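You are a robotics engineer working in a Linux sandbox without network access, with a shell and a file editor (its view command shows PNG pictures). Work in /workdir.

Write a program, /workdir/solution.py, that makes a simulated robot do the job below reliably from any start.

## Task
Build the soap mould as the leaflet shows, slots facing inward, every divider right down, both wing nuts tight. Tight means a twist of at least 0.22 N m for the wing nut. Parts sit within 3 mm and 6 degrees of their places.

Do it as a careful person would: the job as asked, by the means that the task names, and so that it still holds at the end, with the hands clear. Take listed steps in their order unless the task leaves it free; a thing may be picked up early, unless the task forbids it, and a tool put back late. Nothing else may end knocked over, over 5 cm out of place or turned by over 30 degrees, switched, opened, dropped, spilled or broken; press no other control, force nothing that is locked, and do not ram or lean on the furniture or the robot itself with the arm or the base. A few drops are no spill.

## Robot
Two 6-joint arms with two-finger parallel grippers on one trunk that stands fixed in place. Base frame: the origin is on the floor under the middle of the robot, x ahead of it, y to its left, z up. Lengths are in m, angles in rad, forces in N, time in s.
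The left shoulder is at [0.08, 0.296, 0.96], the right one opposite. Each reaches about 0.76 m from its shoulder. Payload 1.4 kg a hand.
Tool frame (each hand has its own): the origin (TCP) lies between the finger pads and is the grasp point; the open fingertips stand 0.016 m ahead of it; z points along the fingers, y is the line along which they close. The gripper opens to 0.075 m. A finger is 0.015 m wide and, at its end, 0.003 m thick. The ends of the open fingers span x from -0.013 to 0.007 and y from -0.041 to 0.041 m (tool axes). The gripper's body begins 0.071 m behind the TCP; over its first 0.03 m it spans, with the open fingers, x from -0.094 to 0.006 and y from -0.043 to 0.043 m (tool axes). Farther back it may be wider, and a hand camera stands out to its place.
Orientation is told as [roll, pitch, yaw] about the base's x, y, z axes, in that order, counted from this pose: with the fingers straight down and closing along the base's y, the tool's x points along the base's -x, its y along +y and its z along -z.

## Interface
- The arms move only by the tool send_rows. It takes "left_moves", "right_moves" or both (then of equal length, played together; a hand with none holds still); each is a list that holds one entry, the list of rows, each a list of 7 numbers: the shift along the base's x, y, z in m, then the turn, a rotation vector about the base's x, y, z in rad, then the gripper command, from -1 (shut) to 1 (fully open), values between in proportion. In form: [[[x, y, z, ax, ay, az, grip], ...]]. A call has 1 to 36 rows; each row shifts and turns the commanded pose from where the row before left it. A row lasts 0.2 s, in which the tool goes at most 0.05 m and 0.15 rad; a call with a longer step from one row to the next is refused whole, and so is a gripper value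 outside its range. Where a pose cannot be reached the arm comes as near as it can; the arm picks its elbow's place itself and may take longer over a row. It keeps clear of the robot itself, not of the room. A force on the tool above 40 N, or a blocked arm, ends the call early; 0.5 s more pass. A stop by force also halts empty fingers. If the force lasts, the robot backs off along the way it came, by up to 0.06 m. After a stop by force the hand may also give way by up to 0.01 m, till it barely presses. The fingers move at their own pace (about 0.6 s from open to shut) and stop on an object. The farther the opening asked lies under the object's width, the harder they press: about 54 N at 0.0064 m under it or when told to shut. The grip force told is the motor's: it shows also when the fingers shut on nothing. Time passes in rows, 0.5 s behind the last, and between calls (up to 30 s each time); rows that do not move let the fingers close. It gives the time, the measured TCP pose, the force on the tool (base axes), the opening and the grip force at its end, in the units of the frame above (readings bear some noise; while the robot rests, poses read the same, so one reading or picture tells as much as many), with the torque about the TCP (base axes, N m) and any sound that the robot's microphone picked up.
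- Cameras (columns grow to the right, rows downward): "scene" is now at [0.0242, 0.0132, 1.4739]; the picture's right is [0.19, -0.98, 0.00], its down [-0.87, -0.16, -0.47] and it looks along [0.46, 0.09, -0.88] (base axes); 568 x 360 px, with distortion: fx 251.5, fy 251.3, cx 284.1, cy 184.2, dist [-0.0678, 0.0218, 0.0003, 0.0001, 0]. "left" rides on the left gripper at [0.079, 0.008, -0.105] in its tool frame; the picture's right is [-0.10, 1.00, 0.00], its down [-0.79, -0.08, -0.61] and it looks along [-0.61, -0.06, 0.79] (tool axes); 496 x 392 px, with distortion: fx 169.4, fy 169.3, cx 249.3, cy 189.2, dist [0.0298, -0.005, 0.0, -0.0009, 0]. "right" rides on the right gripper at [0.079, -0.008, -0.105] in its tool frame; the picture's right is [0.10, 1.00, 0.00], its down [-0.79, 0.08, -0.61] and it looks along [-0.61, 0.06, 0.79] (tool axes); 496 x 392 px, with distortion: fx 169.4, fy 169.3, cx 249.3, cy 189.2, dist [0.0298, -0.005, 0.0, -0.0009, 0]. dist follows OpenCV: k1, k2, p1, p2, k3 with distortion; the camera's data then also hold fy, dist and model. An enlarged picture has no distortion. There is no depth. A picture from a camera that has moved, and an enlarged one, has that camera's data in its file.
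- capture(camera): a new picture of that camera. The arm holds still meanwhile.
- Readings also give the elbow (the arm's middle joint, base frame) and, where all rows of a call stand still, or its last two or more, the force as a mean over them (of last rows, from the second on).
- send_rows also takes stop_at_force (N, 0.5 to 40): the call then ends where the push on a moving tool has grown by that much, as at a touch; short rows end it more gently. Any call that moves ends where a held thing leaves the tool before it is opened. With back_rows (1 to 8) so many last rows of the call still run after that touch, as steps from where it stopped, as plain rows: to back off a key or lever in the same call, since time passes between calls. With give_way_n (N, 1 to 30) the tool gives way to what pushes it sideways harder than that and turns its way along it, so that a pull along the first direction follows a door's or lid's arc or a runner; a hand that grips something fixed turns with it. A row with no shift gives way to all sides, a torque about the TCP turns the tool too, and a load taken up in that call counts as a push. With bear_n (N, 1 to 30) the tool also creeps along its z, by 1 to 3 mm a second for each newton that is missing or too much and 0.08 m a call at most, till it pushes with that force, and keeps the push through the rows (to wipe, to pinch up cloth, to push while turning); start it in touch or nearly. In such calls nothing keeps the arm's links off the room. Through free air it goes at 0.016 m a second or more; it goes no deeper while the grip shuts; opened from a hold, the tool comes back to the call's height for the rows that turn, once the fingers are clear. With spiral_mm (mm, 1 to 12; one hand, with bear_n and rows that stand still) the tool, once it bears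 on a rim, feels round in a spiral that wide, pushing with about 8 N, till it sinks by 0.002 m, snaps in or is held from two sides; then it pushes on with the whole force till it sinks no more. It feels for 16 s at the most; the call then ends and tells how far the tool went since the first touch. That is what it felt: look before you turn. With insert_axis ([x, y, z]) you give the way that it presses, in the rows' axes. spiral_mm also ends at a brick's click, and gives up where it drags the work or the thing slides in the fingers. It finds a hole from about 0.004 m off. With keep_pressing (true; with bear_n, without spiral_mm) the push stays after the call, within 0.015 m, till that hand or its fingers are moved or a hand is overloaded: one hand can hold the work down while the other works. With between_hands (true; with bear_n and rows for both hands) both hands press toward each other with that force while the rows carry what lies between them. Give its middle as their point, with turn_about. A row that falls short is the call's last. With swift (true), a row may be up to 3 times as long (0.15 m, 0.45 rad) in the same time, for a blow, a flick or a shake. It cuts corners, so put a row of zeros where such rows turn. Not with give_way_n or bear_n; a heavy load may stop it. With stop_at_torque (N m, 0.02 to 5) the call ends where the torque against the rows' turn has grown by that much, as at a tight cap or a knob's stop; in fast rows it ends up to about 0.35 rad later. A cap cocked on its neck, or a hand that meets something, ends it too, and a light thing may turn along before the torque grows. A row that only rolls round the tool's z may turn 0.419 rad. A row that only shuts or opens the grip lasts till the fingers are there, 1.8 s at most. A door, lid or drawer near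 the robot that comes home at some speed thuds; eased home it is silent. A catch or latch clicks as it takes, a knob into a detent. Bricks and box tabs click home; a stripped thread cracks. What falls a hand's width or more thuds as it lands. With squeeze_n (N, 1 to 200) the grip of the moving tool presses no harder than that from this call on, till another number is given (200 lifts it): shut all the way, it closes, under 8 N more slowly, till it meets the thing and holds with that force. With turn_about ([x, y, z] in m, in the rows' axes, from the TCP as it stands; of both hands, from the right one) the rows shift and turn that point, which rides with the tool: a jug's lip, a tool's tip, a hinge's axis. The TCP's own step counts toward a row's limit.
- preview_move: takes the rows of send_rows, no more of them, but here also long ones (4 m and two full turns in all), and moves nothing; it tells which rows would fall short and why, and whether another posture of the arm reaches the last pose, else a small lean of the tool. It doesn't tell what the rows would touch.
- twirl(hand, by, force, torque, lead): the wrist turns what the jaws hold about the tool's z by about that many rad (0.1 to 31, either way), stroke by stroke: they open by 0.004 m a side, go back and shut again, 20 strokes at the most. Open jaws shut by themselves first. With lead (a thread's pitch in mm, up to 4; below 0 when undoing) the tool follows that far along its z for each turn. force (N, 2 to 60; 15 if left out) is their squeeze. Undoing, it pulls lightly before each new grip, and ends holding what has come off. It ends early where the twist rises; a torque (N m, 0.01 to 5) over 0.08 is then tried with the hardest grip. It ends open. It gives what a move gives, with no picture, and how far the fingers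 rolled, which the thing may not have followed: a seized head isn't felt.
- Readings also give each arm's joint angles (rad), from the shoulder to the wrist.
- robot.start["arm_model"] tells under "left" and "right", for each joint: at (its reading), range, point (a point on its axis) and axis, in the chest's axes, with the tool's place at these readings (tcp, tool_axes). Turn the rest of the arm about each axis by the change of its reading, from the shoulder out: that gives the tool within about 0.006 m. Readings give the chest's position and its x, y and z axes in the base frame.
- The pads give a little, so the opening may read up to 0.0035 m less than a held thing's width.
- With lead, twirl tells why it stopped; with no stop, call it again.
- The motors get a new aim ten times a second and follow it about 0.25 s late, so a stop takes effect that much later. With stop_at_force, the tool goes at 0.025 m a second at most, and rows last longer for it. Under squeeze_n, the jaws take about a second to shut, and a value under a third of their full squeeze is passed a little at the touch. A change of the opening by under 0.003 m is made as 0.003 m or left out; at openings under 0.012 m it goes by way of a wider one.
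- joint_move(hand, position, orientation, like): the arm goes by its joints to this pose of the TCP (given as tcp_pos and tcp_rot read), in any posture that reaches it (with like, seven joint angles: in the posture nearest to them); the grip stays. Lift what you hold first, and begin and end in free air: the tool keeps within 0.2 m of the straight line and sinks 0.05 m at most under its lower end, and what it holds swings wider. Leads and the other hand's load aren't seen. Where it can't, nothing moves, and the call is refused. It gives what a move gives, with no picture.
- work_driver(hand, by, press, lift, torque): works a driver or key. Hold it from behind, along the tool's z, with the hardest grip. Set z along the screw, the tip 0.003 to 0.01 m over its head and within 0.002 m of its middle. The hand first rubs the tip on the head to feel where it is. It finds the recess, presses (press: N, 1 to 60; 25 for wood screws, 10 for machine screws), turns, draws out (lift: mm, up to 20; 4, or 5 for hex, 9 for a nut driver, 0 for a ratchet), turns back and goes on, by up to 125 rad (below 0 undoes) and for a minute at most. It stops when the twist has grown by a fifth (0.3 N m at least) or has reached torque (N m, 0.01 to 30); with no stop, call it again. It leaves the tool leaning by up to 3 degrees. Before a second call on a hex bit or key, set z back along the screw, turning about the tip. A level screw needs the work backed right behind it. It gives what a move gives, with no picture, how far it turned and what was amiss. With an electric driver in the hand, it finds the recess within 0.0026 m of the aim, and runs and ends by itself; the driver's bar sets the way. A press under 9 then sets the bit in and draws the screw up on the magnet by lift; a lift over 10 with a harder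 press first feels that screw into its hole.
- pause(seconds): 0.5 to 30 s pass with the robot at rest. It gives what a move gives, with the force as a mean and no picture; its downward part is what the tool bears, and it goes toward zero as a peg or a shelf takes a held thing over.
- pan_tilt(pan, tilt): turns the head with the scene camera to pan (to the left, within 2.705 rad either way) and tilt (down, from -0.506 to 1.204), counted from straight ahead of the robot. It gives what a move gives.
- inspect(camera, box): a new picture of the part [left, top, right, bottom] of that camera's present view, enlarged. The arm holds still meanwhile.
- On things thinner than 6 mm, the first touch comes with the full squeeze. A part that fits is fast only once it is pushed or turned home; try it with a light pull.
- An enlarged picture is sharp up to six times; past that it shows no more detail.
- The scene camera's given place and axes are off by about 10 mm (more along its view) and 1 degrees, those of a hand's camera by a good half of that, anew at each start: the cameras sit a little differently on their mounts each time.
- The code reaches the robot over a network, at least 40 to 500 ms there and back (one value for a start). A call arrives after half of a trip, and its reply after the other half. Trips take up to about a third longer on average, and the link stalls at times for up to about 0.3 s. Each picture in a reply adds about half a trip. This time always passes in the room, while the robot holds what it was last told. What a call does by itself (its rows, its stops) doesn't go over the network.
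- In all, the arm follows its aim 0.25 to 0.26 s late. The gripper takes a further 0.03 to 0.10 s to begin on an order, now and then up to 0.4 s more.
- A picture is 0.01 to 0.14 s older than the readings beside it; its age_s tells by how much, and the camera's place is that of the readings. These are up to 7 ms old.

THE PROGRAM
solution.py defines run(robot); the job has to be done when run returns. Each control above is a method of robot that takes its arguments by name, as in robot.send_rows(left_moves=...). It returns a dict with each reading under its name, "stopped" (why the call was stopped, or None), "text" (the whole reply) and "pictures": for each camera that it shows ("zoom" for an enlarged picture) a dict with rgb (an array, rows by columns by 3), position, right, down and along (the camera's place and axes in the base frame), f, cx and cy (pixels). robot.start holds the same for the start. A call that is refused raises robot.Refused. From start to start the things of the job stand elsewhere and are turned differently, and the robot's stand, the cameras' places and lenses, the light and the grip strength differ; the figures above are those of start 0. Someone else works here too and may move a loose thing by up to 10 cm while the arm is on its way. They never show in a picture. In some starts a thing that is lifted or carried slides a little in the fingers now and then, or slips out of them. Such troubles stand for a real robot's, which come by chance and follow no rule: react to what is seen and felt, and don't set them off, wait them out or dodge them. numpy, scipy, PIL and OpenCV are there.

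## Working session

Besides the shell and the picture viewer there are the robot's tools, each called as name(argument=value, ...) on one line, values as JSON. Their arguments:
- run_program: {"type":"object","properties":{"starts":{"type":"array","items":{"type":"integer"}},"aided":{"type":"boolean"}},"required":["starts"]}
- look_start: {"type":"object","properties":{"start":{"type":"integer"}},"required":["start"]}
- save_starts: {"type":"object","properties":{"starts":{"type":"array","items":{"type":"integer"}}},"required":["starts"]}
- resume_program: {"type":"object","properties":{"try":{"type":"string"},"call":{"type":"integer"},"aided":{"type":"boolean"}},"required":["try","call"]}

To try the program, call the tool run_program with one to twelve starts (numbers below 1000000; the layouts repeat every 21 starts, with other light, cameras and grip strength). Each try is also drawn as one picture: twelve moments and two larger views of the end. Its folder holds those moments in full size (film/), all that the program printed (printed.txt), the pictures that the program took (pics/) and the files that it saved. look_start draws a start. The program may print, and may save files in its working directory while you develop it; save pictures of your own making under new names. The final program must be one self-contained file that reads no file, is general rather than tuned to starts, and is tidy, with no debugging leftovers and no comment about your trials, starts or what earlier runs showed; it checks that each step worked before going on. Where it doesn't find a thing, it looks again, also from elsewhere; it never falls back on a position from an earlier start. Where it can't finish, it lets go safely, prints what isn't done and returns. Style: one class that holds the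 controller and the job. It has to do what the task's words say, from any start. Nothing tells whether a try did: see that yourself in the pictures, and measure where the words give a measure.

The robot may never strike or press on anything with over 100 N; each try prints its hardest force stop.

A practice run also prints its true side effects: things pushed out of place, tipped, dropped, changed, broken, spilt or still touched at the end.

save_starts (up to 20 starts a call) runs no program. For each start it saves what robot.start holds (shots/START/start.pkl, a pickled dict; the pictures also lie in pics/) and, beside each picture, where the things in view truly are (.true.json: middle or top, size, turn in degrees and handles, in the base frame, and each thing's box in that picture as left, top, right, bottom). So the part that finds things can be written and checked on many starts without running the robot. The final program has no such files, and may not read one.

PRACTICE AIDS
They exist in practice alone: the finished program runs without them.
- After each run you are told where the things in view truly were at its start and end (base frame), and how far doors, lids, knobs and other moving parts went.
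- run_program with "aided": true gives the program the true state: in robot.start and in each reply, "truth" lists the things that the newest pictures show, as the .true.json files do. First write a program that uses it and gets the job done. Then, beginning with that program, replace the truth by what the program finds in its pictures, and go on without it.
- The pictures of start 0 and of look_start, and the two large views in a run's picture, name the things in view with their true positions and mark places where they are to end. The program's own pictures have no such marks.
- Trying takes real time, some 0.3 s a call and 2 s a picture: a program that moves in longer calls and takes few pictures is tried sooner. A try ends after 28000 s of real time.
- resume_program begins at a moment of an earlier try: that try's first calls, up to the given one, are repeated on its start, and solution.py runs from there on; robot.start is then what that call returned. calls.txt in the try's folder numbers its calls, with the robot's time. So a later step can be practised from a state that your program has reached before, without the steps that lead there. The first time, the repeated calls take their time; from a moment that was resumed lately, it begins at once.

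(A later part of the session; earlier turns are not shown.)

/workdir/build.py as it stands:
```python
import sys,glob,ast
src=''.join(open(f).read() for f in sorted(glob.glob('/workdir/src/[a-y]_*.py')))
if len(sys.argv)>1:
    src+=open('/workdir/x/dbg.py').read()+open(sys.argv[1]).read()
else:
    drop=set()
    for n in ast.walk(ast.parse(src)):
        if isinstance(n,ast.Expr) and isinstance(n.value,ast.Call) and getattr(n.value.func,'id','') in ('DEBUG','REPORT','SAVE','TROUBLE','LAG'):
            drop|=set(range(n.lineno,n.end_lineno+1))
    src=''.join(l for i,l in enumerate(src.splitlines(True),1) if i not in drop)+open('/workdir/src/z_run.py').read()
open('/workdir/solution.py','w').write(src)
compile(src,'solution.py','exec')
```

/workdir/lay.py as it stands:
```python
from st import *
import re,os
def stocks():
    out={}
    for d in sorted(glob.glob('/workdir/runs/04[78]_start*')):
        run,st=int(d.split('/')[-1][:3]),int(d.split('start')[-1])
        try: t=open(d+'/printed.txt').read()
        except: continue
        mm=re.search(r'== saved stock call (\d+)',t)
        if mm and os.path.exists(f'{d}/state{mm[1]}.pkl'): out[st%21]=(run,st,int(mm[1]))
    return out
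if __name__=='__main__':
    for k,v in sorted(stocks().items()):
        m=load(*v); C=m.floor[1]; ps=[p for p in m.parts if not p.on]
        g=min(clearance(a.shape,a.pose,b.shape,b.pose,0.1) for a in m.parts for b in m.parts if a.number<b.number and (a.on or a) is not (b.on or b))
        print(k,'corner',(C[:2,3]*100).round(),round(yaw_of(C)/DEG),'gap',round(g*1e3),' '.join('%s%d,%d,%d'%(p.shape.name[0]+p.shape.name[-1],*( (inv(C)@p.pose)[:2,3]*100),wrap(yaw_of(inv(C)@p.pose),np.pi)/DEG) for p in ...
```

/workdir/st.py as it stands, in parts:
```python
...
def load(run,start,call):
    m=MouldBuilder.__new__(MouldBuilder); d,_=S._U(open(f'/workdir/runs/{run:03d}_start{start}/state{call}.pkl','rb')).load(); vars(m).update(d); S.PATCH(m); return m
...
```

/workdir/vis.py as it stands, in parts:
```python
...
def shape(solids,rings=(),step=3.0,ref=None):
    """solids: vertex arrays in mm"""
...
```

View /workdir/v/m.png

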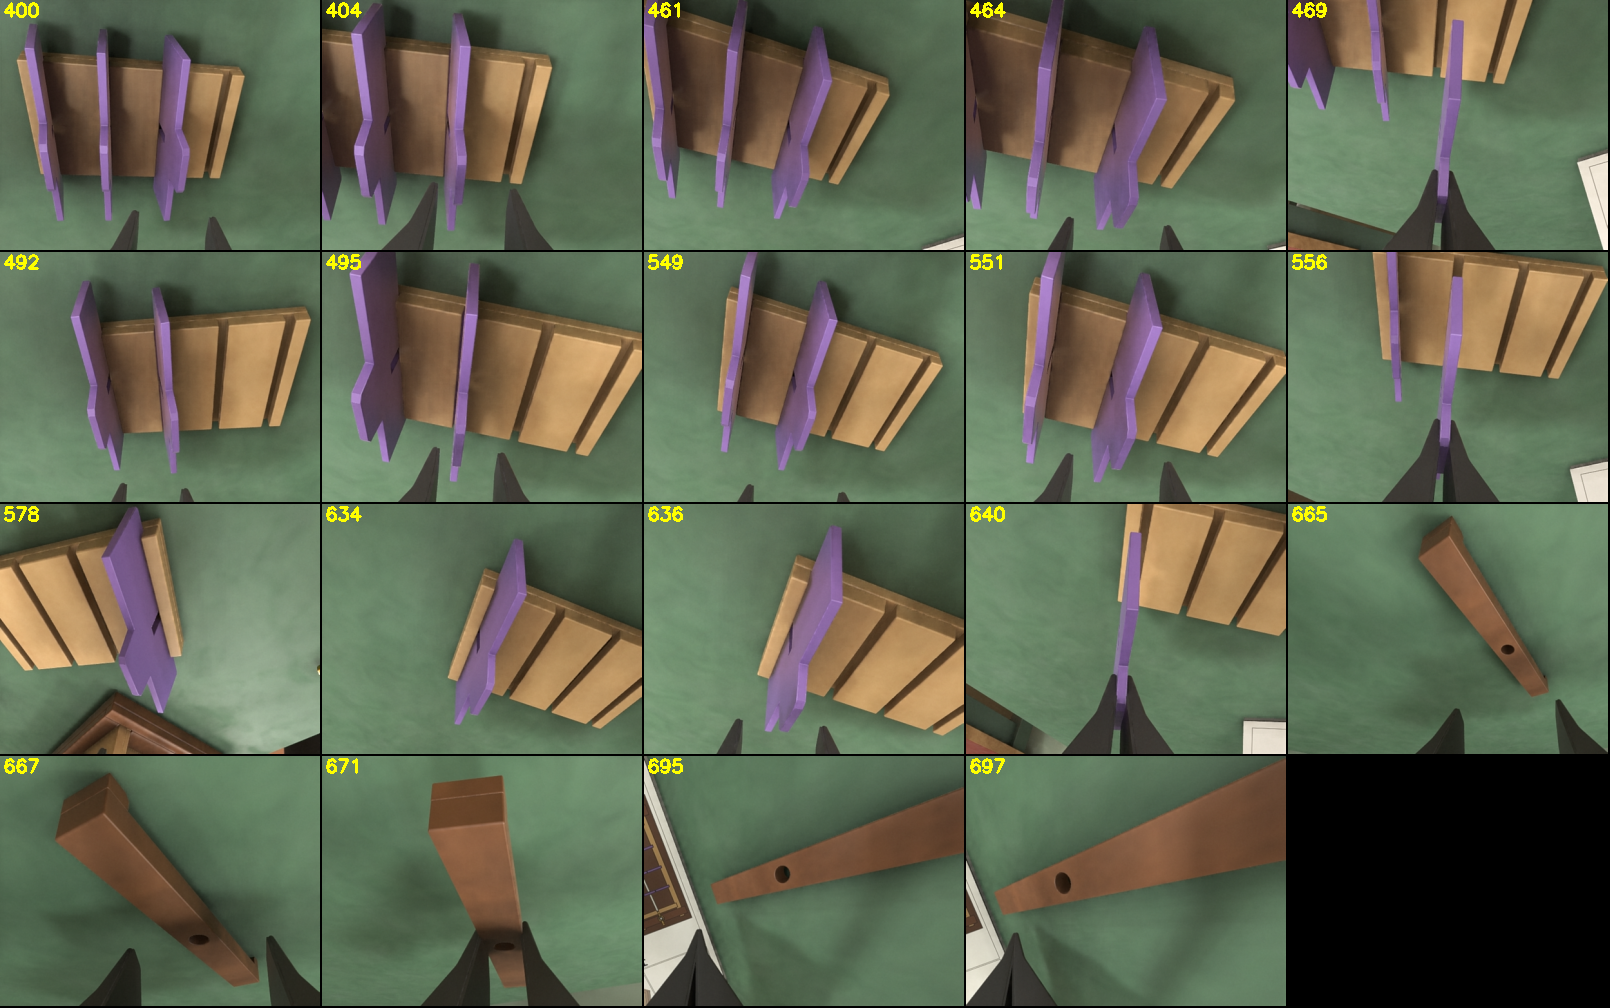

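```bash
cd /workdir && cat src/g_plan.py; sed -n 1,200p src/e_core.py
```

```text
    # -------------------------------------------------------------- planning

    @staticmethod
    def effort(arm, tools, lift=0.06):
        """How awkward it is to come down on each tool pose; infinite out of reach, or flat over the table."""
        room = np.minimum(inverse(arm.chain, tools)[1], inverse(arm.chain, raised(tools, lift))[1])
        possible = (room > 0.04) & ((tools[..., 2, 2] < -0.42) | (tools[..., 2, 3] > TABLE + 0.12))
        return np.where(possible, 0.15 / room.clip(0.04, 0.5) + 3 * (1 + tools[..., 2, 2]), np.inf)

    def cheapest(self, arm, tools, extra, openings, things):
        """In each column of a table of tool poses the best one that is in reach and free: its cost and its row."""
        table = self.effort(arm, tools) + extra
        openings = np.broadcast_to(openings, table.shape)
        costs, rows = np.full(table.shape[1], np.inf), np.zeros(table.shape[1], int)
        for column in np.argsort(table.min(0)):
            for row in np.argsort(table[:, column])[:4]:
                if table[row, column] < min(costs[column], costs.min() + 8):
                    room = self.room(self.hand(tools[row, column], openings[row, column]), things, 0.015)
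                    cost = table[row, column] + 6 * (1 - room / 0.015) ** 2
                    if room > 1.2 * MM and cost < costs[column]:
                        costs[column], rows[column] = cost, row
        return costs, rows

    @staticmethod
    def lies_low(part):
        return apply(part.pose, part.shape.corners)[:, 2].max() < TABLE + 0.028

    def ways_in(self, part, grasps):
        """The tool poses from which the jaws shut to the grasps, a column for each, with their costs and openings.

        In all rows but the first the jaws are turned and rolled against the part, which follows them as they shut.
        """
        if part.shape in (NUT, BASE) or part.held is not None:
            most = (0, 0)
        else:
            most = (10, 7) if part.on else (20, 0) if self.lies_low(part) else (50, 35)
        slops, length = SLOPS[(np.abs(SLOPS) <= most).all(1)], part.pose[:3, 0]
        spins = [turn_of(turn(UP * yaw) @ turn(length * roll)) for yaw, roll in slops * DEG]
        if part.shape is NUT:  # the jaws stay level on a nut that has rolled
            spins = [np.cross(length, unit(length * (1, 1, 0)))]
        tools = part.pose @ np.array([grasp.tool for grasp in grasps])
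        tools = np.array([[about(apply(tool, (0, 0, 0.01)), spin) @ tool for tool in tools] for spin in spins])
        openings = np.add.outer(np.abs(slops).sum(1) * 0.8 * MM, [grasp.opening for grasp in grasps]).clip(0, WIDE_OPEN)
        lowest = (tools[..., 2, :] @ TIP_ENDS.T).min(-1) - np.abs(tools[..., 2, 1]) * (openings / 2 + 3 * MM)
        tools[..., 2, 3] += (TABLE - lowest).clip(0, 4 * MM)
        costs = np.add.outer(np.abs(slops) @ (1 / 15, 1 / 8) + 2 * slops.any(1), [grasp.cost for grasp in grasps])
        for tool in self.failed:
            costs += 4 * (norm((tools - tool)[..., :3, :] * (1, 1, 1, 15), axis=(2, 3)) < 0.45)
        return Record(tools=tools, costs=costs, openings=openings)

    def stretch(self, frames):
        """How far each of some places is from the nearer shoulder, seen from above."""
        return cdist(frames[:, :2, 3], [arm.chain.points[0, :2] for arm in self.arms]).min(1)

    def spots(self, part, rests):
        """Free places on the table for a part in the given rests, and a cost for each."""
        blocked = ~self.ground | self.reserved
        for shape, frame in self.things(part):
            blocked |= footprint(apply(frame, shape.corners), 0.025 * (shape is BASE))
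        space = space_round(blocked)
        x, y, yaw = (a.ravel() for a in np.meshgrid(np.arange(0.24, 0.57, 0.03), np.arange(-0.54, 0.55, 0.03),
                                                    np.arange(12) * 30 * DEG))
        places = pose(np.c_[x, y, 0 * x + TABLE], turn(np.outer(yaw, UP)))
        length, width = part.shape.high[0], np.ptp(apply(rests[0], part.shape.corners)[:, 1])
        gaps = np.min([space[cells_of(places[:, :3, 3] + along * places[:, :3, 0])]
                       for along in np.linspace(-length, length, 11)], 0) - width / 2
        costs = (2 * norm(places[:, :2, 3] - part.pose[:2, 3], axis=1) + 30 * (0.05 - gaps).clip(0)
                 + 3 * np.abs(x - 0.38) + 20 * (self.stretch(places) - 0.42).clip(0))
        free = gaps > 0.02
        return np.concatenate([places[free] @ rest for rest in rests]), np.tile(costs[free], len(rests))

    def beside_holder(self, arm, part, tools):
        """If a part is in a hand: which of an arm's tool poses that rules out, as costs, and the holding hand."""
        other = self.other(arm)
        if not other.load:
            return np.inf if arm.load else 0, []
        holding = part.pose @ inv(part.held)
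        bones = skeleton(other.chain, inverse(other.chain, holding)[0])
        rooms = np.array([elbow_room(skeleton(arm.chain, posture), bones) for posture in inverse(arm.chain, tools)[0]])
        return np.where((rooms > 0.01) & (tools[:, 2, 2] < -0.6), 0, np.inf), self.hand(holding, other.width)

    def plan(self, part, goals, extra=0.0):
        """Chooses the arm and the grasp that take a part to one of the goals, or else to a handier place, if any do.

        extra is a cost for each arm, goal and grasp.
        """
        grasps, things = part.shape.grasps, self.things(part)
        tools, ways = np.array([grasp.tool for grasp in grasps]), self.ways_in(part, grasps)
        narrow, prices = [grasp.width + RELEASE for grasp in grasps], [grasp.cost for grasp in grasps]
        picks = [self.cheapest(arm, ways.tools, ways.costs + barred, ways.openings, things + holder)
                 for arm in self.arms for barred, holder in [self.beside_holder(arm, part, ways.tools[0])]]

        def best(frames, puts):
            totals = np.array([pick[0] + put[0] for pick, put in zip(picks, puts)])
            side, column = np.unravel_index(totals.argmin(), totals.shape)
            row, index = picks[side][1][column], puts[side][1][column]
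            return Record(cost=totals.min(), arm=self.arms[side], grasp=grasps[column], index=index, goal=frames[index],
                          approach=inv(part.pose) @ ways.tools[row, column], opening=ways.openings[row, column],
                          strain=picks[side][0][column], direct=frames is goals)

        if np.min([pick[0] for pick in picks]) == np.inf:
            return None
        table = goals[:, None] @ tools
        extras = np.broadcast_to(extra, (2, len(goals), len(grasps))) + prices
        puts = [self.cheapest(arm, table, self.effort(arm, table) + more, narrow, things)
                for arm, more in zip(self.arms, extras)]
        plan = best(goals, puts)
        if plan.cost > 3.5 + np.min(extra) and goals is not IN_THE_AIR:
            on_its_side = part.shape is NUT and part.pose[2, 2] < 0.7
            frames, detours = self.spots(part, NUT.rests[:1] if on_its_side else [np.eye(4)])
            table, detours = frames[:, None, None] @ tools, detours + (6 if part.shape in (SPINE, CROSS) else 2)
            efforts = np.array([self.effort(arm, table[:, 0]) for arm in self.arms])
            bounds = detours + sum((efforts + np.array(legs)[:, :1]).min((0, 2)) for legs in (picks, puts))
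            for k in np.argsort(bounds)[:100]:
                if bounds[k] + 0.5 < plan.cost:
                    onward = min(self.cheapest(arm, table[k], put[0] + prices, ways.openings[0], things)[0].min()
                                 for arm, put in zip(self.arms, puts))
                    costs = [np.where(pick[0] < np.inf, detours[k] + onward, np.inf) for pick in picks]
                    stops = [self.cheapest(arm, table[k], cost, narrow, things) for arm, cost in zip(self.arms, costs)]
                    plan = min(plan, best(frames[k:k + 1], stops), key=lambda entry: entry.cost)
        DEBUG('plan', part.shape.name, np.array([best(goals, puts).cost, plan.cost, plan.strain]), plan.arm.side, 'slop', dev(inv(plan.grasp.tool) @ plan.approach)[3:].round(), 'tip', plan.grasp.tool[:3, 3] * 1e3,
              'tilt', [round(np.arcsin(-(T @ plan.grasp.tool)[2, 0]) / DEG) for T in (part.pose, plan.goal)], 'to', plan.goal[:3, 3] * 1e3, round(yaw_of(plan.goal) / DEG))
        return plan if plan.cost < np.inf else None


# ------------------------------------------------------------------ the job

SHIVER = np.array([0.5, 1.1, -0.8, 0.7, -0.65, -0.7]) * DEG
FOLDED = np.array([0, -0.2, 0.3, 1.35, 0, 0])
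STRETCHED = np.array([0, 0.45, -0.45, 1.35, 0, 0])
CARRY = np.array([0, 0.1, 0.05, 1.35, 0, 0])
MOST_SAG = 0.014
WIDE_OPEN = 0.075
RELEASE = 0.01
FEELING = (0, 2 * MM, 0, 3 * MM, 3 * MM, 4 * MM, 0, 5 * MM, 5 * MM)
SPIRAL = np.array([np.sin(k * np.pi / 24) * np.array([np.cos(k), np.sin(k)]) for k in range(24)])
ROUND_WINGS, ROUND_BOSS = 0.052, 0.022
TIGHT = 0.22
THREAD, PITCH = 7 * MM, 1.25 * MM
STARTED = THREAD + 4.5 * MM
BY_THE_WINGS = 7.0
PATIENCE = 7
CLEAR_LEAD = 18
STROKE = np.linspace(np.pi / 2, -np.pi / 2, 13)
SLOPS = np.array(list(product((0, -10, 10, -20, 20, -35, 35, -50, 50), (0, -7, 7, -15, 15, -25, 25, -35, 35))))
TIP_ENDS = np.array([(-4.7 * MM, 0, 16 * MM, 1), (7 * MM, 0, 16 * MM, 1)])
IN_THE_AIR = np.array([level(*values) @ pose(axes=turn([0, slope * DEG, 0])) for slope, *values in product(
    (0, 57, -57), (0.38, 0.45, 0.52), (-0.18, -0.09, 0, 0.09, 0.18), (0.92, 0.99), np.arange(12) * 30 * DEG)])
ASIDE = 0.69


class MouldBuilder:
    """Controls both arms and builds the mould."""

    def __init__(self, robot):
        self.robot = robot
        self.parts = []
        self.reserved = False
        self.failed = []
        self.trails = {shape.name: False for shape in LOOSE}
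        self.block_shift = 0.0
        self.arms = [self.make_arm(side) for side in ("left", "right")]
        self.note(robot.start)

    # -------------------------------------------------------------- moving

    def make_arm(self, side):
        start = self.robot.start
        chain = make_chain(start["arm_model"][side], np.array(start["chest position"]))
        tool = self.read_pose(start, side)
        angles = inverse(chain, tool)[0]
        outward = np.sign(chain.points[0, 1]) * np.eye(6)[0]
        view = make_view(start["pictures"][side], TABLE_GREEN)
        return Record(side=side, outward=outward, chain=chain, angles=angles, aim=angles, sag=np.zeros(6),
                      offsets=np.zeros(6), fix=np.eye(4), doubt=STEADY, opening=WIDE_OPEN, load=None,
                      resting=False, astray=False, mount=inv(tool) @ view.stated, table=view.table,
                      lens=Record(f=view.f, centre=view.centre, size=view.size))

    @staticmethod
    def read_pose(reply, side):
        axes = Rotation.from_euler("xyz", reply[side + "_tcp_rot"]).as_matrix() @ FINGERS_DOWN
        return pose(reply[side + "_tcp_pos"], axes)

    def note(self, reply):
        """Takes in the readings of a reply."""
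        self.reply = reply
        for arm in self.arms:
            arm.angles = inverse(arm.chain, self.read_pose(reply, arm.side))[0]
            arm.width = reply[arm.side + "_gripper_width"]
            arm.force, arm.torque = (np.array(reply[arm.side + key]) for key in ("_ft_force", "_torque"))

    @staticmethod
    def posture(arm):
        """The joint angles as they truly are."""
        return arm.angles + arm.offsets

    def tool(self, arm):
        return arm.fix @ forward(arm.chain, self.posture(arm))

    @staticmethod
    def solve(arm, tools):
        return inverse(arm.chain, inv(arm.fix) @ tools)

    def send(self, arm, aims, **options):
        """Sends one row for each commanded posture. Returns why the robot stopped early, if it did."""
        for first in range(0, len(aims), 36):
            batch = np.vstack([arm.aim, aims[first:first + 36]])
            tools = forward(arm.chain, batch)
            rows = np.c_[gap(tools[:-1], tools[1:]), np.full(len(batch) - 1, 2 * arm.opening / WIDE_OPEN - 1)]
            self.note(self.robot.send_rows(**{arm.side + "_moves": [rows.tolist()]}, **options))
            arm.resting = False
            stopped = self.reply["stopped"] or ("out of reach" if "out of reach" in self.reply["text"] else None)
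            arm.aim, arm.astray = (arm.angles, True) if stopped else (batch[-1], arm.astray)
            LAG(self, arm)
            if arm.load and arm.width < arm.grasped - 2 * MM:
                raise Setback(f"the {arm.load.shape.name} slipped out of the jaws")
            if stopped:
                return stopped
        return None

    def glide(self, arm, postures, pace=1.0, shiver=0.0, **options):
        """Moves through true postures. A shiver, which dies away at the end, keeps the joints from sticking."""
        pace = min(pace, 0.6) if shiver else pace
        path = spaced(arm.chain, np.vstack([arm.aim + arm.offsets - arm.sag, postures]), 0.04 * pace, 0.12 * pace)
        if shiver:
            path = np.vstack([path, [path[-1]] * 4])
            left = np.arange(len(path))[::-1]
            path += np.outer((-1) ** left * (left / 4).clip(0, 1), shiver * SHIVER)
        return self.send(arm, path - arm.offsets + arm.sag, **options)

    def slide(self, arm, *goals, **options):
        """Moves the tool along straight lines through the given poses."""
        tools = [arm.fix @ forward(arm.chain, arm.aim + arm.offsets - arm.sag)]
        for goal in goals:
            start, step = tools[-1], gap(tools[-1], goal)
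            count = 1 + int(max(norm(step[:3]) / 0.015, norm(step[3:]) / 0.1))
            tools += [moved(start, *np.split(step * (k + 1) / count, 2)) for k in range(count)]
        return self.glide(arm, self.solve(arm, np.array(tools[1:]))[0], **options)

    def settle(self, arm, goal, within=1.2 * MM, tries=3, pace=0.4):
        """Moves to a pose in free air and corrects until the tool is there. Returns by how much it still misses.

        What a joint lacks is its sag.
        """
        wanted = self.solve(arm, goal)[0]
        for _ in range(tries):
            self.slide(arm, goal, pace=pace, shiver=1)
            miss = distance(self.tool(arm), goal)
            sag = arm.sag + np.clip(miss / (6 * MM), 0.5, 0.8) * (wanted - self.posture(arm))
            arm.sag = sag / max(1, distance(*forward(arm.chain, np.array([wanted, wanted + sag]))) / MOST_SAG)
            if miss < within:
                break
        return miss

    def grip(self, arm, opening, **options):
        arm.opening = opening
        self.send(arm, arm.aim[None], **options)

    def other(self, arm):
        return self.arms[arm is self.arms[0]]

    @staticmethod
    def hand(tool, opening, load=None):
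        """The shapes and poses of a hand and its load."""
        return [(jaws(round(opening / MM)), tool), (WRIST, tool)] + ([(load.shape, tool @ load.held)] if load else [])

    def things(self, *left_out):
        """The shapes and poses of what stands on the table."""
        loads = [arm.load for arm in self.arms if arm.load]
        return [(part.shape, part.pose) for part in self.parts if part not in loads and part not in left_out]

    @staticmethod
    def room(members, things, enough=0.03):
        """How far some shapes stay from others, from the table and from the walls, up to a bound."""
        least = enough
        for shape, frame in members:
            corners = apply(frame, shape.corners)
            height = corners[:, 2].min() - TABLE
            least = min(least, height + (0.012 if shape is not WRIST and height > -1 * MM else 0),
                        ASIDE - np.abs(corners[:, 1]).max())
            for thing in things:
                least = clearance(shape, frame, *thing, least) if least > 0 else least
        return least

    def travel(self, arm, goal, alone=True):
        """Moves to a posture, swinging as far up on the way as it takes to keep clear of everything."""
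        other = self.other(arm)
        if alone and not other.load:
            self.rest(other)
        things = self.things() + self.hand(self.tool(other), other.width, other.load)
        start, arm.fix, arm.doubt, arm.sag = self.posture(arm), np.eye(4), STEADY, np.zeros(6)
        bones = skeleton(other.chain, self.posture(other))

        def room_at(posture):
            tool = forward(arm.chain, posture)
            return min(self.room(self.hand(tool, arm.opening, arm.load), things), inverse(arm.chain, tool)[1] + 0.025,
                       elbow_room(skeleton(arm.chain, posture), bones) + 0.025)

        needed, ways = np.clip(0.8 * min(room_at(start), room_at(goal)), 0.004, 0.025), []
        for shares in sorted(product((0, 0.15, 0.4, 1), repeat=2), key=sum):
            vias = [end + share * (CARRY - end) * (0, 1, 1, 1, 1, 0) for end, share in zip((start, goal), shares)]
            path = spaced(arm.chain, np.array([start, *vias, goal]), 0.025, 0.15)
            ways.append((sum(max(0, needed - room_at(posture)) ** 2 for posture in path), [*vias, goal]))
            if not ways[-1][0]:
                break
        if stopped := self.glide(arm, min(ways, key=lambda way: way[0])[1], pace=0.7 if arm.load else 1):
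            raise Setback(f"the {arm.side} arm was stopped on its way ({stopped})")

    def rest(self, arm):
        if not arm.resting:
            self.travel(arm, FOLDED + 25 * DEG * arm.outward, alone=False)
            if arm.astray:  # after a stop, only this tells the commanded pose again
                tool = forward(arm.chain, arm.aim)
                orientation = Rotation.from_matrix(tool[:3, :3] @ FINGERS_DOWN).as_euler("xyz")
                self.note(self.robot.joint_move(hand=arm.side, like=list(self.reply[arm.side + "_joint angles"]),
                                                position=tool[:3, 3].tolist(), orientation=orientation.tolist()))
            arm.resting, arm.astray = True, False

    # -------------------------------------------------------------- looking

    def camera(self, arm):
        return self.tool(arm) @ arm.mount
```

```bash
cd /workdir && cat x/e9.py; sed -n 1,200p x/dbg.py; cat sim.py
```

```text
def run(robot):
    m,fresh=BEGIN(robot)
    if not fresh:
        for p in m.parts:
            if not hasattr(p,'done'): p.done=p is m.base or p.on is m.base
        rec=m.recover
        def once(): m.__dict__.pop('recover')
        if 'trouble' not in FLAGS: m.recover=once
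    try: m.build()
    except SystemExit: print('gave up')
    print('\n'*1500)


import pickle,os,sys,time
np.set_printoptions(precision=2,suppress=True,linewidth=200)
DEBUG=print
_n=[0]; _calls=[0]; KEEP=[]
_SHAPES=dict(BASE=BASE,SIDE=SIDE,END=END,SPINE=SPINE,CROSS=CROSS,BAR=BAR,NUT=NUT,BLOCK=BLOCK,LEAFLET=LEAFLET,FLOOR=FLOOR)
def _name(S): return next((k for k,v in _SHAPES.items() if v is S),None)
def _draw(v,scene,res=None,text=None):
    img=v.image.clip(0,255).astype(np.uint8)
    for k,s in res.searches:
        S,T=scene[k]; uv=project(v,apply(T,S.at[s.index]))
        for p,c,t in zip(uv,s.counts,s.trust):
            if abs(p).max()<5000: cv2.circle(img,tuple(int(round(x*8)) for x in p),6,((0,255,0) if t>.05 else (255,0,0)) if c else ((0,200,255) if t>.05 else (0,0,255)),-1,cv2.LINE_AA,3)
    if text: cv2.putText(img,text,(3,14),0,0.5,(255,255,0),1,cv2.LINE_AA)
    return img
def dev(T): g=gap(np.eye(4),T); return np.r_[g[:3]*1e3,g[3:]/DEG].round(1)
_fit=fit; _last=[None]
def fit(views,camera,doubt,bodies,covers=(),*a,**k):
    r=_fit(views,camera,doubt,bodies,covers,*a,**k); r.view,r.covers,r.shift,r.fix=views[-1],covers,np.eye(4),np.eye(4); _last[0]=r; return r
def REPORT(m,arm,what,part,r=None):
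    r=r or _last[0]
    os.makedirs('dbg',exist_ok=True); _n[0]+=1
    scene=[(b.shape,b.pose if b.held else inv(r.camera)@b.pose) for b in r.bodies]
    c=pose(apply(r.bodies[0].pose,r.bodies[0].shape.middle))
    print(f'#{_n[0]}',what,arm.side[0],_name(part.shape),f'z{r.view.f/arm.lens.f:.1f}',' '.join(f'{b.match:.2f}/{b.support:.0f}' for b in r.bodies),'shift',dev(inv(c)@r.shift@c)[[0,1,5]],'fix',dev(inv(c)@r.fix@c)[2:5],
          *(['held',dev(inv(arm.load.held)@arm.mount@r.bodies[-1].pose)] if arm.load else []))
    cv2.imwrite('dbg/%03d.jpg'%_n[0],_draw(r.view,scene,r,'%d %s %s'%(_n[0],what,_name(part.shape)))[...,::-1],[cv2.IMWRITE_JPEG_QUALITY,90])
    with open('dbg/%03d.pkl'%_n[0],'wb') as f: _P(f).dump(dict(what=what,table=r.view.table,image=r.view.image.round().clip(0,255).astype(np.uint8),f=r.view.f,centre=r.view.centre,scene=scene,camera=r.camera,
          covers=[(S if _name(S) else round(arm.width*1e3),T) for S,T in r.covers],held=[b.held for b in r.bodies]))
class _P(pickle.Pickler):
    def persistent_id(self,o): return _name(o) if isinstance(o,Record) else None
class _U(pickle.Unpickler):
    def persistent_load(self,k): return _SHAPES[k]
class Counted:
    def __init__(s,r): s.r=r; s.start=r.start; s.Refused=r.Refused
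    def __getattr__(s,k):
        def f(**kw): _calls[0]+=1; return getattr(s.r,k)(**kw)
        return f
def SAVE(m,name=''):
    d={k:v for k,v in vars(m).items() if k not in('robot','reply','recover')}
    with open(f'state{_calls[0]}.pkl','wb') as f: _P(f).dump((d,_calls[0]))
    print('== saved',name,'call',_calls[0],'t',m.reply['time'])
def TROUBLE(m):
    import traceback; print('  in',sys.exc_info()[0].__name__[:5],' > '.join(f.name for f in traceback.extract_tb(sys.exc_info()[2])),'call',_calls[0],'t',m.reply['time'])
    SAVE(m,'trouble')
    _troubles[0]+=1
    if _troubles[0]>=MAXT: raise SystemExit
_troubles=[0]; MAXT=5
def PATCH(m):
    for k,v in dict(trails={s.name:m.ground&footprint(box(0.2,0.58,-0.45,0.45,0,0)) for s in LOOSE}).items(): vars(m).setdefault(k,v)
    for p in m.parts: vars(p).setdefault('askew',False); vars(p).setdefault('lost',False); vars(p).setdefault('thread',0.005)
    for a in m.arms:
        if not hasattr(a,'doubt') or np.array_equal(a.doubt,STEADY): a.doubt=STEADY
def BEGIN(robot):
    """fresh builder, or the one saved at the moment this run resumes from"""
    robot=Counted(robot)
    if robot.start['time']<0.5: return MouldBuilder(robot),True
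    best=None
    for line in open('/workdir/x/resume.txt').read().strip().split('\n'):
        d,n=_U(open('/workdir/runs/%s_start%s/state%s.pkl'%tuple(line.split()[:3]),'rb')).load()
        e=sum(norm(inverse(a.chain,MouldBuilder.read_pose(robot.start,a.side))[0]-a.angles) for a in d['arms'])
        if best is None or e<best[0]: best=(e,d,n,line.split())
    m=MouldBuilder.__new__(MouldBuilder); _,d,_calls[0],FLAGS[:]=best; print('resumed',FLAGS,best[0])
    vars(m).update(d); PATCH(m); m.robot=robot; m.note(robot.start); return m,False
FLAGS=[]
def LAG(m,arm):
    g=gap(forward(arm.chain,arm.aim),forward(arm.chain,arm.angles)); t=[l for l in m.reply['text'].split('\n') if 'out of reach' in l]
    if norm(g[:3])>0.03 or t or (m.reply['stopped'] and 'torque' not in m.reply['stopped']):
        print('  LAG call',_calls[0],arm.side,(g[:3]*1e3).round(),'q',(arm.aim/DEG).round(),m.reply['stopped'],t and t[0][t[0].find('('):][:120])
"""ideal-geometry dry run of the planner on made-up layouts: python3 sim.py FIRST LAST [-v]"""
import sys,time,traceback
from lay import *
import solution as S
V='-v' in sys.argv
if not V: S.DEBUG=lambda *a:None
S.SAVE=S.LAG=S.REPORT=lambda *a:None
ST=stocks(); MS={k:load(*v) for k,v in ST.items()}
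class Sim(MouldBuilder):
    def log(s,t):
        t+=' @'+'>'.join(f.name for f in traceback.extract_stack()[3:-1] if f.name not in('send','glide','slide','work'))
        if t.split('|')[0] not in [n.split('|')[0] for n in s.notes[-3:]]: s.notes.append(t)
        if V: print('   !!',t)
    def send(s,arm,aims,**o):
        other=s.other(arm); bones=skeleton(other.chain,s.posture(other))
        for q in list(aims)[::-2]:
            T=forward(arm.chain,q+arm.offsets); r=inverse(arm.chain,T)[1]
            if r<-0.06: s.log('reach|%.2f %s'%(r,(q/DEG).round()))
            e=elbow_room(skeleton(arm.chain,q+arm.offsets),bones)
            if e<-0.015: s.log('elbows|%.3f'%e)
            if s.check:
                for sh,fr in s.hand(T,arm.width,arm.load):
                    for th in s.things(*s.skip)+s.hand(s.tool(other),other.width):
                        c=clearance(sh,fr,*th,0.004)
                        if c<s.check: s.log('hit %s-%s|%.1f'%(sh.name,th[0].name,c*1e3))
        arm.aim=np.array(aims[-1]); arm.angles=arm.aim.copy(); arm.resting=False
        arm.width=arm.opening if arm.opening else s.w
    def travel(s,arm,goal,alone=True):
        old=s.check; s.check=0.003; arm.width=arm.opening or arm.width
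        super().travel(arm,goal,alone); s.check=old
    def settle(s,arm,goal,*a,**k):
        m=super().settle(arm,goal,*a,**k)
        if m>0.002: s.log('settle|%.1f'%(m*1e3))
        return m
    def look(s,*a,**k): return True
    choose=look
    def examine(s,part): s.go_and_see(part,0); part.guesses=[]; return True
    def check_load(s,arm): pass
    def sight_seat(s,*a): pass
    def side_view(s,*a): pass
    def height_over(s,*a): return 0
    def feel_in(s,*a): pass
    def feel_bar(s,arm,seat): s.swivel(arm,seat,0.01,wrap(-yaw_of(seat),np.pi)); arm.doubt=STEADY/10
    def stroke(s,arm,seat,idle):
        super().stroke(arm,seat,idle); arm.load.thread=0; return len(idle)>2
    def pick(s,plan,part):
        s.w=plan.grasp.width-1e-3; s.n['pick']+=1; s.strain.append((round(plan.strain,1),part.shape.name)); super().pick(plan,part)
    def take_nut(s,*a): s.w=0.014; super().take_nut(*a)
    def drag(s,plan,part):
        s.w=0.004; s.n['drag '+part.shape.name[:6]]+=1; return super().drag(plan,part)-unit(plan.shift)*(0.01 if part is s.base else 0.005)
    def pull_base(s,*a):
        super().pull_base(*a)
        for th in s.things(s.base):
            c=clearance(BASE,s.base.pose,*th)
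            if c<0.002: s.log('base touches %s|%.0f'%(th[0].name,c*1e3))
    def move_block(s,*a):
        super().move_block(*a); g=s.group(s.block)
        for th in s.things(*g):
            c=min(clearance(p.shape,p.pose,*th) for p in g)
            if c<0.002: s.log('block touches %s|%.0f'%(th[0].name,c*1e3))
    def put_down(s,arm,f):
        if arm.load.shape in (SPINE,CROSS): s.log('set down '+arm.load.shape.name+'|')
        super().put_down(arm,f)
    def watch(s,arm,*a):
        q=arm.angles; super().watch(arm,*a)
        if q is arm.angles: s.log('nowatch|')
    def insert(s,arm,seat):
        T=s.over_seat(arm,seat,0); s.ins.append((round(float(s.effort(arm,T)),1),arm.load.shape.name)); super().insert(arm,seat)
def make(seed):
    rng=np.random.default_rng(seed); ks=sorted(ST); m=load(*ST[ks[rng.integers(len(ks))]]); m.__class__=Sim
    if seed>=9000: m=load(*ST[seed-9000]); m.__class__=Sim
    C=m.floor[1]
    while seed<9000:
        placed=[m.parts[0]]
        for p in m.parts[1:]:
            if p.on: continue
            for t in range(60):
                o=MS[ks[rng.integers(len(ks))]]; q=o.parts[p.number]
                if p.shape is BASE and seed>=1000 and seed<2000: o=MS[13]; q=o.base
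                if p.shape in (SIDE,END,BAR,NUT): q=[x for x in o.parts if x.shape is p.shape][rng.integers(2)]
                T=C@inv(o.floor[1])@q.pose; T=about(T[:3,3],UP*rng.normal()*(5 if p.shape in(BASE,BLOCK,SIDE) else 40)*DEG,np.r_[rng.normal(size=2)*0.015,0])@T
                ch=T@inv(p.pose)
                for g in m.group(p): g.pose=ch@g.pose
                if m.stretch(np.array([g.pose for g in m.group(p)])).max()<0.683 and all(m.top[cells_of(apply(g.pose,g.shape.corners))].all() and all(clearance(g.shape,g.pose,b.shape,b.pose)>0.016 for b in placed) for g in m.group(p)): break
            else: break
            placed+=m.group(p)
        else: break
    import collections
    m.notes,m.check,m.skip,m.n,m.strain,m.ins,m.w=[],0,[],collections.Counter(),[],[],0
    m.recover=lambda:None
    return m
def draw(m,f):
    img=np.full((*CELLS[::-1],3),40,np.uint8); img[m.top]=(60,110,60)
    for p in m.parts:
        img[footprint(apply(p.pose,p.shape.corners))]={DARK:(30,60,120),LIGHT:(120,190,230),WHITE:(255,255,255),PURPLE:(200,80,160),GOLD:(0,220,255)}[p.shape.colour]
    for a in m.arms: cv2.circle(img,(int((a.chain.points[0,1]-CORNER[1])/CELL),int((a.chain.points[0,0]-CORNER[0])/CELL)),int(.48/CELL),(0,0,255))
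    cv2.imwrite(f,img[::-1,::-1])
if __name__=='__main__':
  for seed in range(int(sys.argv[1]),int(sys.argv[2])+1):
    m=make(seed); t=time.time(); B0=m.block.pose.copy()
    if V: draw(m,'v/sim0.png')
    try: m.work(); res='ok'
    except Exception as e:
        res='FAIL %s @%s'%(e,'>'.join(f.name for f in traceback.extract_tb(sys.exc_info()[2])[2:]))
    if V: draw(m,'v/sim1.png')
    print(seed,res,'%ds'%(time.time()-t),dict(m.n),'strain',max(m.strain,default=0),'ins',max(m.ins,default=0),'block %d'%(norm((m.block.pose-B0)[:3,3])*1e3),*['\n     '+n for n in m.notes[:6]],flush=True)
```

```bash
cd /workdir && export OMP_NUM_THREADS=1 && python3 build.py x/e9.py && (python3 sim.py 9000 9009 -v > x/simA.txt & python3 sim.py 9010 9019 -v > x/simB.txt; wait); cp final_051.py solution.py; grep -hE "^plan (long divider|cross)|^90|dragged (long div|cross)" x/simA.txt x/simB.txt | cut -c1-150 | awk '/^plan/{ if ($0 ~ /slop \[ ?-?0\. +-?0\. +-?0\.\]/) next} {print}'
```

```text
9000 ok 28s {'pick': 17, 'drag base': 4} strain (np.float64(4.6), 'short end') ins (0.7, 'long side') block 0
9001 ok 31s {'pick': 17, 'drag base': 4} strain (np.float64(1.3), 'short end') ins (1.8, 'short end') block 0
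9002 ok 29s {'pick': 16, 'drag base': 4} strain (np.float64(2.2), 'wing nut') ins (0.9, 'clamp bar') block 0
9003 ok 24s {'pick': 15, 'drag base': 5} strain (np.float64(3.6), 'short end') ins (1.8, 'short end') block 0
plan long divider [6.71 6.71 4.78] right slop [-7.  0.  0.] tip [-64.   0.  37.] tilt [0, 0] to [347.44  80.03 762.  ] 89
9004 ok 37s {'pick': 21, 'drag base': 6} strain (np.float64(5.6), 'clamp bar') ins (1.7, 'cross divider') block 0
9005 ok 41s {'pick': 20, 'drag base': 4} strain (np.float64(1.2), 'long divider') ins (1.0, 'long side') block 0
9006 ok 28s {'pick': 19, 'drag base': 5} strain (np.float64(2.8), 'long divider') ins (0.9, 'short end') block 0
9007 ok 31s {'pick': 16, 'drag base': 5} strain (np.float64(4.0), 'clamp bar') ins (1.0, 'short end') block 0
9008 ok 35s {'pick': 21, 'drag base': 4} strain (np.float64(4.4), 'clamp bar') ins (0.7, 'short end') block 0
plan long divider [9.14 9.14 7.8 ] right slop [-7. -1. 10.] tip [-64.   0.  37.] tilt [0, 0] to [386.82  19.95 762.  ] 92
plan cross divider [8.67 8.67 4.62] right slop [  0.  -0. -10.] tip [-1.  0. 56.] tilt [0, 0] to [388.11 -24.53 762.  ] -178
9009 ok 25s {'pick': 16, 'drag base': 4} strain (np.float64(8.2), 'short end') ins (0.9, 'short end') block 0
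  dragged cross divider right [-44.73   4.97   0.  ] [-49.69   5.52   0.  ] [ 6.6 -1.5 -0.6]
  dragged cross divider right [-44.73   4.97   0.  ] [-49.69   5.52   0.  ] [ 6.6 -1.5 -0.6]
plan long divider [6.61 6.61 4.92] right slop [-7.  0.  0.] tip [-64.   0.  37.] tilt [0, 0] to [459.75   0.   762.  ] 90
  dragged cross divider right [49.69 -5.52 -0.  ] [54.66 -6.07 -0.  ] [ 6.6 -1.5 -0.6]
  dragged cross divider right [39.76 -4.41 -0.  ] [44.73 -4.97 -0.  ] [ 6.6 -1.5 -0.6]
plan cross divider [8.85 8.85 3.6 ] right slop [-7. -0.  2.] tip [-4.53  0.   55.38] tilt [20, 20] to [459.85  44.5  762.  ] 0
9010 ok 24s {'pick': 17, 'drag base': 2, 'drag cross ': 4} strain (np.float64(9.3), 'short end') ins (1.0, 'short end') block 0 
9011 ok 23s {'pick': 18, 'drag base': 5, 'drag clamp ': 1} strain (np.float64(4.9), 'long side') ins (0.9, 'cross divider') block 0
9012 ok 30s {'pick': 16, 'drag base': 3, 'drag wing n': 1} strain (np.float64(6.1), 'short end') ins (1.3, 'short end') block 0 
plan long divider [7.   7.   5.18] right slop [-7. -0.  1.] tip [-66.79   0.    36.93] tilt [10, 10] to [413.2   60.21 762.  ] 86
9013 ok 22s {'pick': 16, 'drag base': 6} strain (np.float64(7.3), 'short end') ins (1.3, 'cross divider') block 0
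plan long divider [6.35 6.35 4.81] right slop [ 7. -0. -0.] tip [64.  0. 37.] tilt [0, 0] to [365.41  40.1  762.  ] -92
9014 ok 28s {'pick': 18, 'drag base': 5} strain (np.float64(7.3), 'short end') ins (0.8, 'cross divider') block 0
9015 ok 35s {'pick': 18, 'drag base': 6} strain (np.float64(1.2), 'wing nut') ins (0.7, 'short end') block 0
9016 ok 23s {'pick': 16, 'drag base': 4, 'drag clamp ': 1} strain (np.float64(7.6), 'short end') ins (1.6, 'clamp bar') block 0
9017 ok 37s {'pick': 18, 'drag base': 5, 'drag clamp ': 2} strain (np.float64(3.9), 'clamp bar') ins (1.2, 'long divider') block 0
9018 ok 33s {'pick': 16, 'drag base': 3} strain (np.float64(4.5), 'long side') ins (1.5, 'clamp bar') block 0
9019 ok 35s {'pick': 18, 'drag base': 4, 'drag clamp ': 1} strain (np.float64(1.2), 'wing nut') ins (1.6, 'short end') block 0
```

```bash
cd /workdir && python3 - <<'E'
import cv2,glob,numpy as np
fs=sorted(glob.glob('runs/052_start76/film/*.png')); print(fs, cv2.imread(fs[0]).shape)
ims=[]
for k in (0,7,11):
    im=cv2.imread(fs[k]); h,w=im.shape[:2]
    ims.append(cv2.resize(im[int(.45*h):int(.9*h),int(.35*w):int(.7*w)],(640,514),interpolation=cv2.INTER_CUBIC))
cv2.imwrite('v/m.png',np.hstack(ims))
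E
```

```text
['runs/052_start76/film/00_0s.png', 'runs/052_start76/film/01_55s.png', 'runs/052_start76/film/02_132s.png', 'runs/052_start76/film/03_219s.png', 'runs/052_start76/film/04_341s.png', 'runs/052_start76/film/05_531s.png', 'runs/052_start76/film/06_818s.png', 'runs/052_start76/film/07_1015s.png', 'runs/052_start76/film/08_1250s.png', 'runs/052_start76/film/09_1547s.png', 'runs/052_start76/film/10_2014s.png', 'runs/052_start76/film/11_2460s.png'] (400, 640, 3)
```

View /workdir/v/m.png

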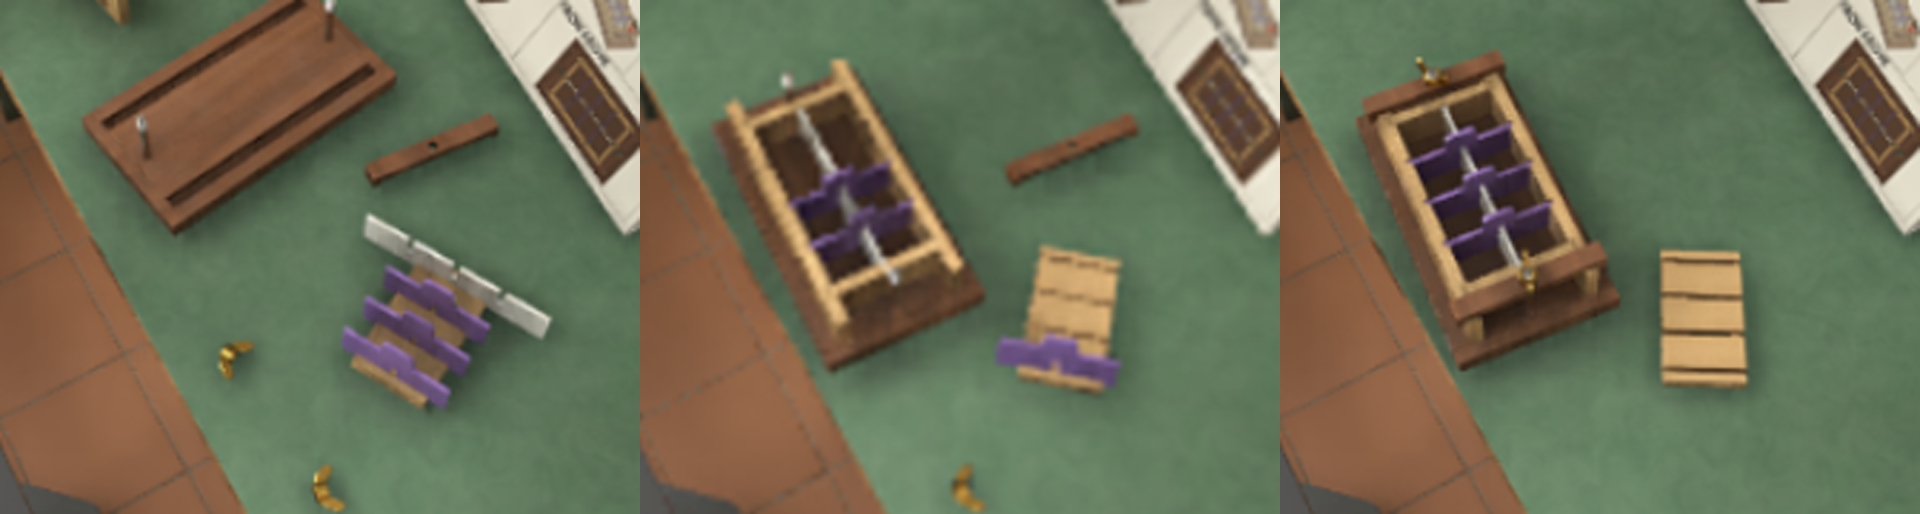

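```bash
cd /workdir && export OMP_NUM_THREADS=1 && python3 - <<'E'
import glob,os,json,numpy as np
d='runs/052_start76'
fs=sorted((f for f in glob.glob(d+'/pics/*.json') if not os.path.basename(f).startswith('000')),key=lambda f:int(os.path.basename(f).split('_')[0]))
cs=[l.split()[0] for l in open(d+'/calls.txt') if 'inspect' in l or 'capture' in l]
M=dict(zip(cs,fs))
for k in '368 371 376 400 404 461 464 469 492 495 549 551 556 578 634 636 640'.split():
    j=json.load(open(M[k])); r=np.array(j['right']); print(k,np.round(j['position'],3),'right yaw %.0f'%np.degrees(np.arctan2(r[1],r[0])),np.round(j['along'],2))
E
for r in runs/04[78]_start13 runs/04[78]_start34 runs/04[78]_start55 runs/04[78]_start9 runs/04[78]_start30; do [ -d $r ] && echo $r && grep -hE "^plan (long divider|cross)|look r (CROSS|SPINE)" $r/printed.txt | cut -c1-150; done
```

```text
368 [0.476 0.025 0.923] right yaw 32 [ 0.43 -0.62 -0.65]
371 [0.475 0.02  0.89 ] right yaw 31 [ 0.42 -0.63 -0.65]
376 [0.479 0.024 0.928] right yaw 31 [ 0.43 -0.63 -0.65]
400 [ 0.476 -0.048  0.944] right yaw 32 [ 0.42 -0.62 -0.66]
404 [ 0.495 -0.041  0.911] right yaw 31 [ 0.34 -0.67 -0.66]
461 [ 0.461 -0.026  0.908] right yaw 41 [ 0.58 -0.72 -0.37]
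464 [ 0.461 -0.027  0.873] right yaw 41 [ 0.58 -0.73 -0.36]
469 [ 0.464 -0.028  0.911] right yaw 41 [ 0.57 -0.73 -0.37]
492 [ 0.452 -0.044  0.928] right yaw 31 [ 0.41 -0.76 -0.52]
495 [ 0.455 -0.047  0.893] right yaw 42 [ 0.47 -0.71 -0.53]
549 [ 0.43  -0.068  0.93 ] right yaw 52 [ 0.63 -0.56 -0.54]
551 [ 0.431 -0.067  0.895] right yaw 52 [ 0.62 -0.57 -0.54]
556 [ 0.432 -0.067  0.926] right yaw 52 [ 0.62 -0.57 -0.54]
578 [ 0.539 -0.278  0.907] right yaw -148 [-0.46  0.8  -0.39]
634 [ 0.383 -0.097  0.909] right yaw 62 [ 0.77 -0.51 -0.39]
636 [ 0.389 -0.093  0.873] right yaw 63 [ 0.76 -0.51 -0.39]
640 [ 0.389 -0.093  0.905] right yaw 63 [ 0.76 -0.51 -0.4 ]
runs/047_start34
plan long divider [7.03 7.03 5.29] right slop [-7. -0.  1.] tip [-66.79   0.    36.93] tilt [10, 10] to [421.59  59.15 762.  ] 90
#90 look r SPINE z2.6 0.86/109 0.98/197 0.68/92 0.87/162 0.88/105 shift [-1.  -2.2 -0.5] fix [-0.6  0.1 -0.1]
#91 look r SPINE z2.7 0.88/102 0.98/203 0.86/52 0.91/108 0.92/52 shift [2.1 1.5 0.3] fix [0.8 0.  0. ]
plan cross divider [9.43 9.43 4.2 ] right slop [-0. -0. -0.] tip [-4.53  0.   55.38] tilt [20, 20] to [419.41  15.48 762.  ] 0
#100 look r CROSS z2.8 0.85/208 0.99/139 0.89/179 0.92/178 shift [-1.6 -3.2 -0.1] fix [-0.7  0.3  0.1]
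#101 look r CROSS z3.0 0.85/185 0.99/153 0.81/169 0.90/95 shift [2.5 2.8 0.3] fix [1.4 0.1 0.1]
plan cross divider [6.63 6.63 1.  ] right slop [ 0. -0.  0.] tip [-4.53  0.   55.38] tilt [20, 20] to [419.39  61.43 762.  ] 0
#110 look r CROSS z2.8 0.95/318 0.99/138 0.85/163 shift [-0.2 -1.8  0.4] fix [ 1.7  0.2 -0.1]
#111 look r CROSS z3.0 0.96/271 0.98/132 0.84/159 shift [-0.2  2.   0.2] fix [0.6 0.1 0. ]
plan cross divider [8.5  8.5  1.63] right slop [ 0. -0. -0.] tip [ 7.13 -0.   54.36] tilt [30, 30] to [419.24 105.81 762.  ] 180
#120 look r CROSS z2.7 0.94/333 0.92/142 shift [-3.3 -2.5  0.1] fix [ 2.2  0.4 -0.1]
#121 look r CROSS z2.9 0.94/267 0.96/142 shift [-0.8  1.7  0.2] fix [ 0.4  0.3 -0.1]
runs/048_start55
plan long divider [6.99 6.99 5.18] right slop [-7. -0.  1.] tip [-66.79   0.    36.93] tilt [10, 10] to [417.66  65.41 762.  ] 88
#93 look r SPINE z2.7 0.80/111 0.98/207 0.82/135 0.90/184 0.86/100 shift [-0.8 -0.2 -0.2] fix [ 0.3  0.1 -0. ]
#94 look r SPINE z2.9 0.87/103 0.98/211 0.63/62 0.90/128 1.00/36 shift [0.5 2.3 0.3] fix [ 0.8 -0.1 -0.1]
plan cross divider [9.27 9.27 3.99] right slop [-0. -0.  0.] tip [-4.53  0.   55.38] tilt [20, 20] to [411.51  21.94 762.  ] -2
#103 look r CROSS z3.0 0.85/193 0.93/208 0.77/163 0.93/184 shift [-0.1 -3.2 -1. ] fix [-0.1  0.3  0. ]
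#104 look r CROSS z3.2 0.89/183 0.88/202 0.79/162 0.88/85 shift [2.3 2.  0.4] fix [0.9 0.  0. ]
plan cross divider [6.88 6.88 1.02] right slop [-0.  0. -0.] tip [-4.53  0.   55.38] tilt [20, 20] to [413.7   66.68 762.  ] -2
#113 look r CROSS z3.0 0.95/319 0.95/215 0.72/158 shift [-0.5  1.7  0.5] fix [ 2.3  0.  -0.1]
#114 look r CROSS z3.2 0.95/278 0.92/207 0.80/157 shift [ 0.6 -0.7 -0.1] fix [-0.4  0.1 -0. ]
plan cross divider [8.63 8.63 1.62] right slop [-0. -0. -0.] tip [ 7.13 -0.   54.36] tilt [30, 30] to [415.74 111.08 762.  ] 178
#123 look r CROSS z2.8 0.96/277 0.78/189 shift [-3.2  0.1 -0.1] fix [ 3.4  0.1 -0.2]
#124 look r CROSS z3.2 0.96/223 0.48/130 shift [0.5 1.4 0.1] fix [-0.9  0.1  0.1]
runs/048_start30
plan long divider [8.55 8.55 7.21] right slop [-7. -0.  0.] tip [-64.   0.  37.] tilt [0, 0] to [390.78  21.86 762.  ] 89
#120 look r SPINE z2.5 0.79/108 0.98/220 0.98/51 0.97/121 0.96/192 shift [13.9  1.  -0.1] fix [-0.1  0.2  0.1]
#121 look r SPINE z2.5 0.66/85 0.99/202 1.00/30 0.96/77 1.00/41 shift [ 0.5 -1.1 -0.1] fix [-0.1  0.2  0.1]
plan cross divider [8.83 8.83 4.76] right slop [ 7.  0. -0.] tip [-1.  0. 56.] tilt [0, 0] to [390.15 -23.02 762.  ] 179
#132 look r CROSS z3.2 0.91/212 0.70/148 0.89/138 0.94/140 shift [-8.6 -1.9 -0.3] fix [0.8 0.2 0. ]
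#133 look r CROSS z3.2 0.53/117 0.00/5 0.00/0 0.05/14 shift [-0.9  1.8 -0.2] fix [0.4 0.1 0. ]
plan cross divider [7.13 7.13 3.06] right slop [-0.  0. -0.] tip [ 1.  0. 56.] tilt [0, 0] to [390.72 -21.66 762.  ] -1
#146 look r CROSS z3.2 0.88/210 1.00/112 1.00/125 0.96/168 shift [ 1.3 -0.8 -0.2] fix [ 1.7  0.  -0.1]
#147 look r CROSS z3.2 0.84/186 0.98/119 0.91/148 0.87/116 shift [-0.9  0.4  0.1] fix [-0.4  0.1 -0. ]
plan cross divider [5.14 5.14 0.62] right slop [0. 0. 0.] tip [-1.  0. 56.] tilt [0, 0] to [389.11  23.42 762.  ] 179
#160 look r CROSS z3.2 0.96/276 1.00/126 0.95/155 shift [ 1.4 -3.1 -0.4] fix [ 1.4  0.3 -0.1]
#161 look r CROSS z3.2 0.96/267 0.94/120 0.80/140 shift [-1.2  2.   0.1] fix [ 0.2  0.  -0.1]
plan cross divider [5.67 5.67 0.37] right slop [-0. -0. -0.] tip [-1.79  0.   55.93] tilt [10, 10] to [399.8  68.5 762. ] -1
#170 look r CROSS z3.1 0.97/370 1.00/148 shift [-2.3 -0.2 -0.1] fix [ 2.1  0.1 -0.1]
#171 look r CROSS z3.1 0.95/290 0.88/142 shift [-0.2  0.8  0.1] fix [ 0.1  0.  -0. ]
```

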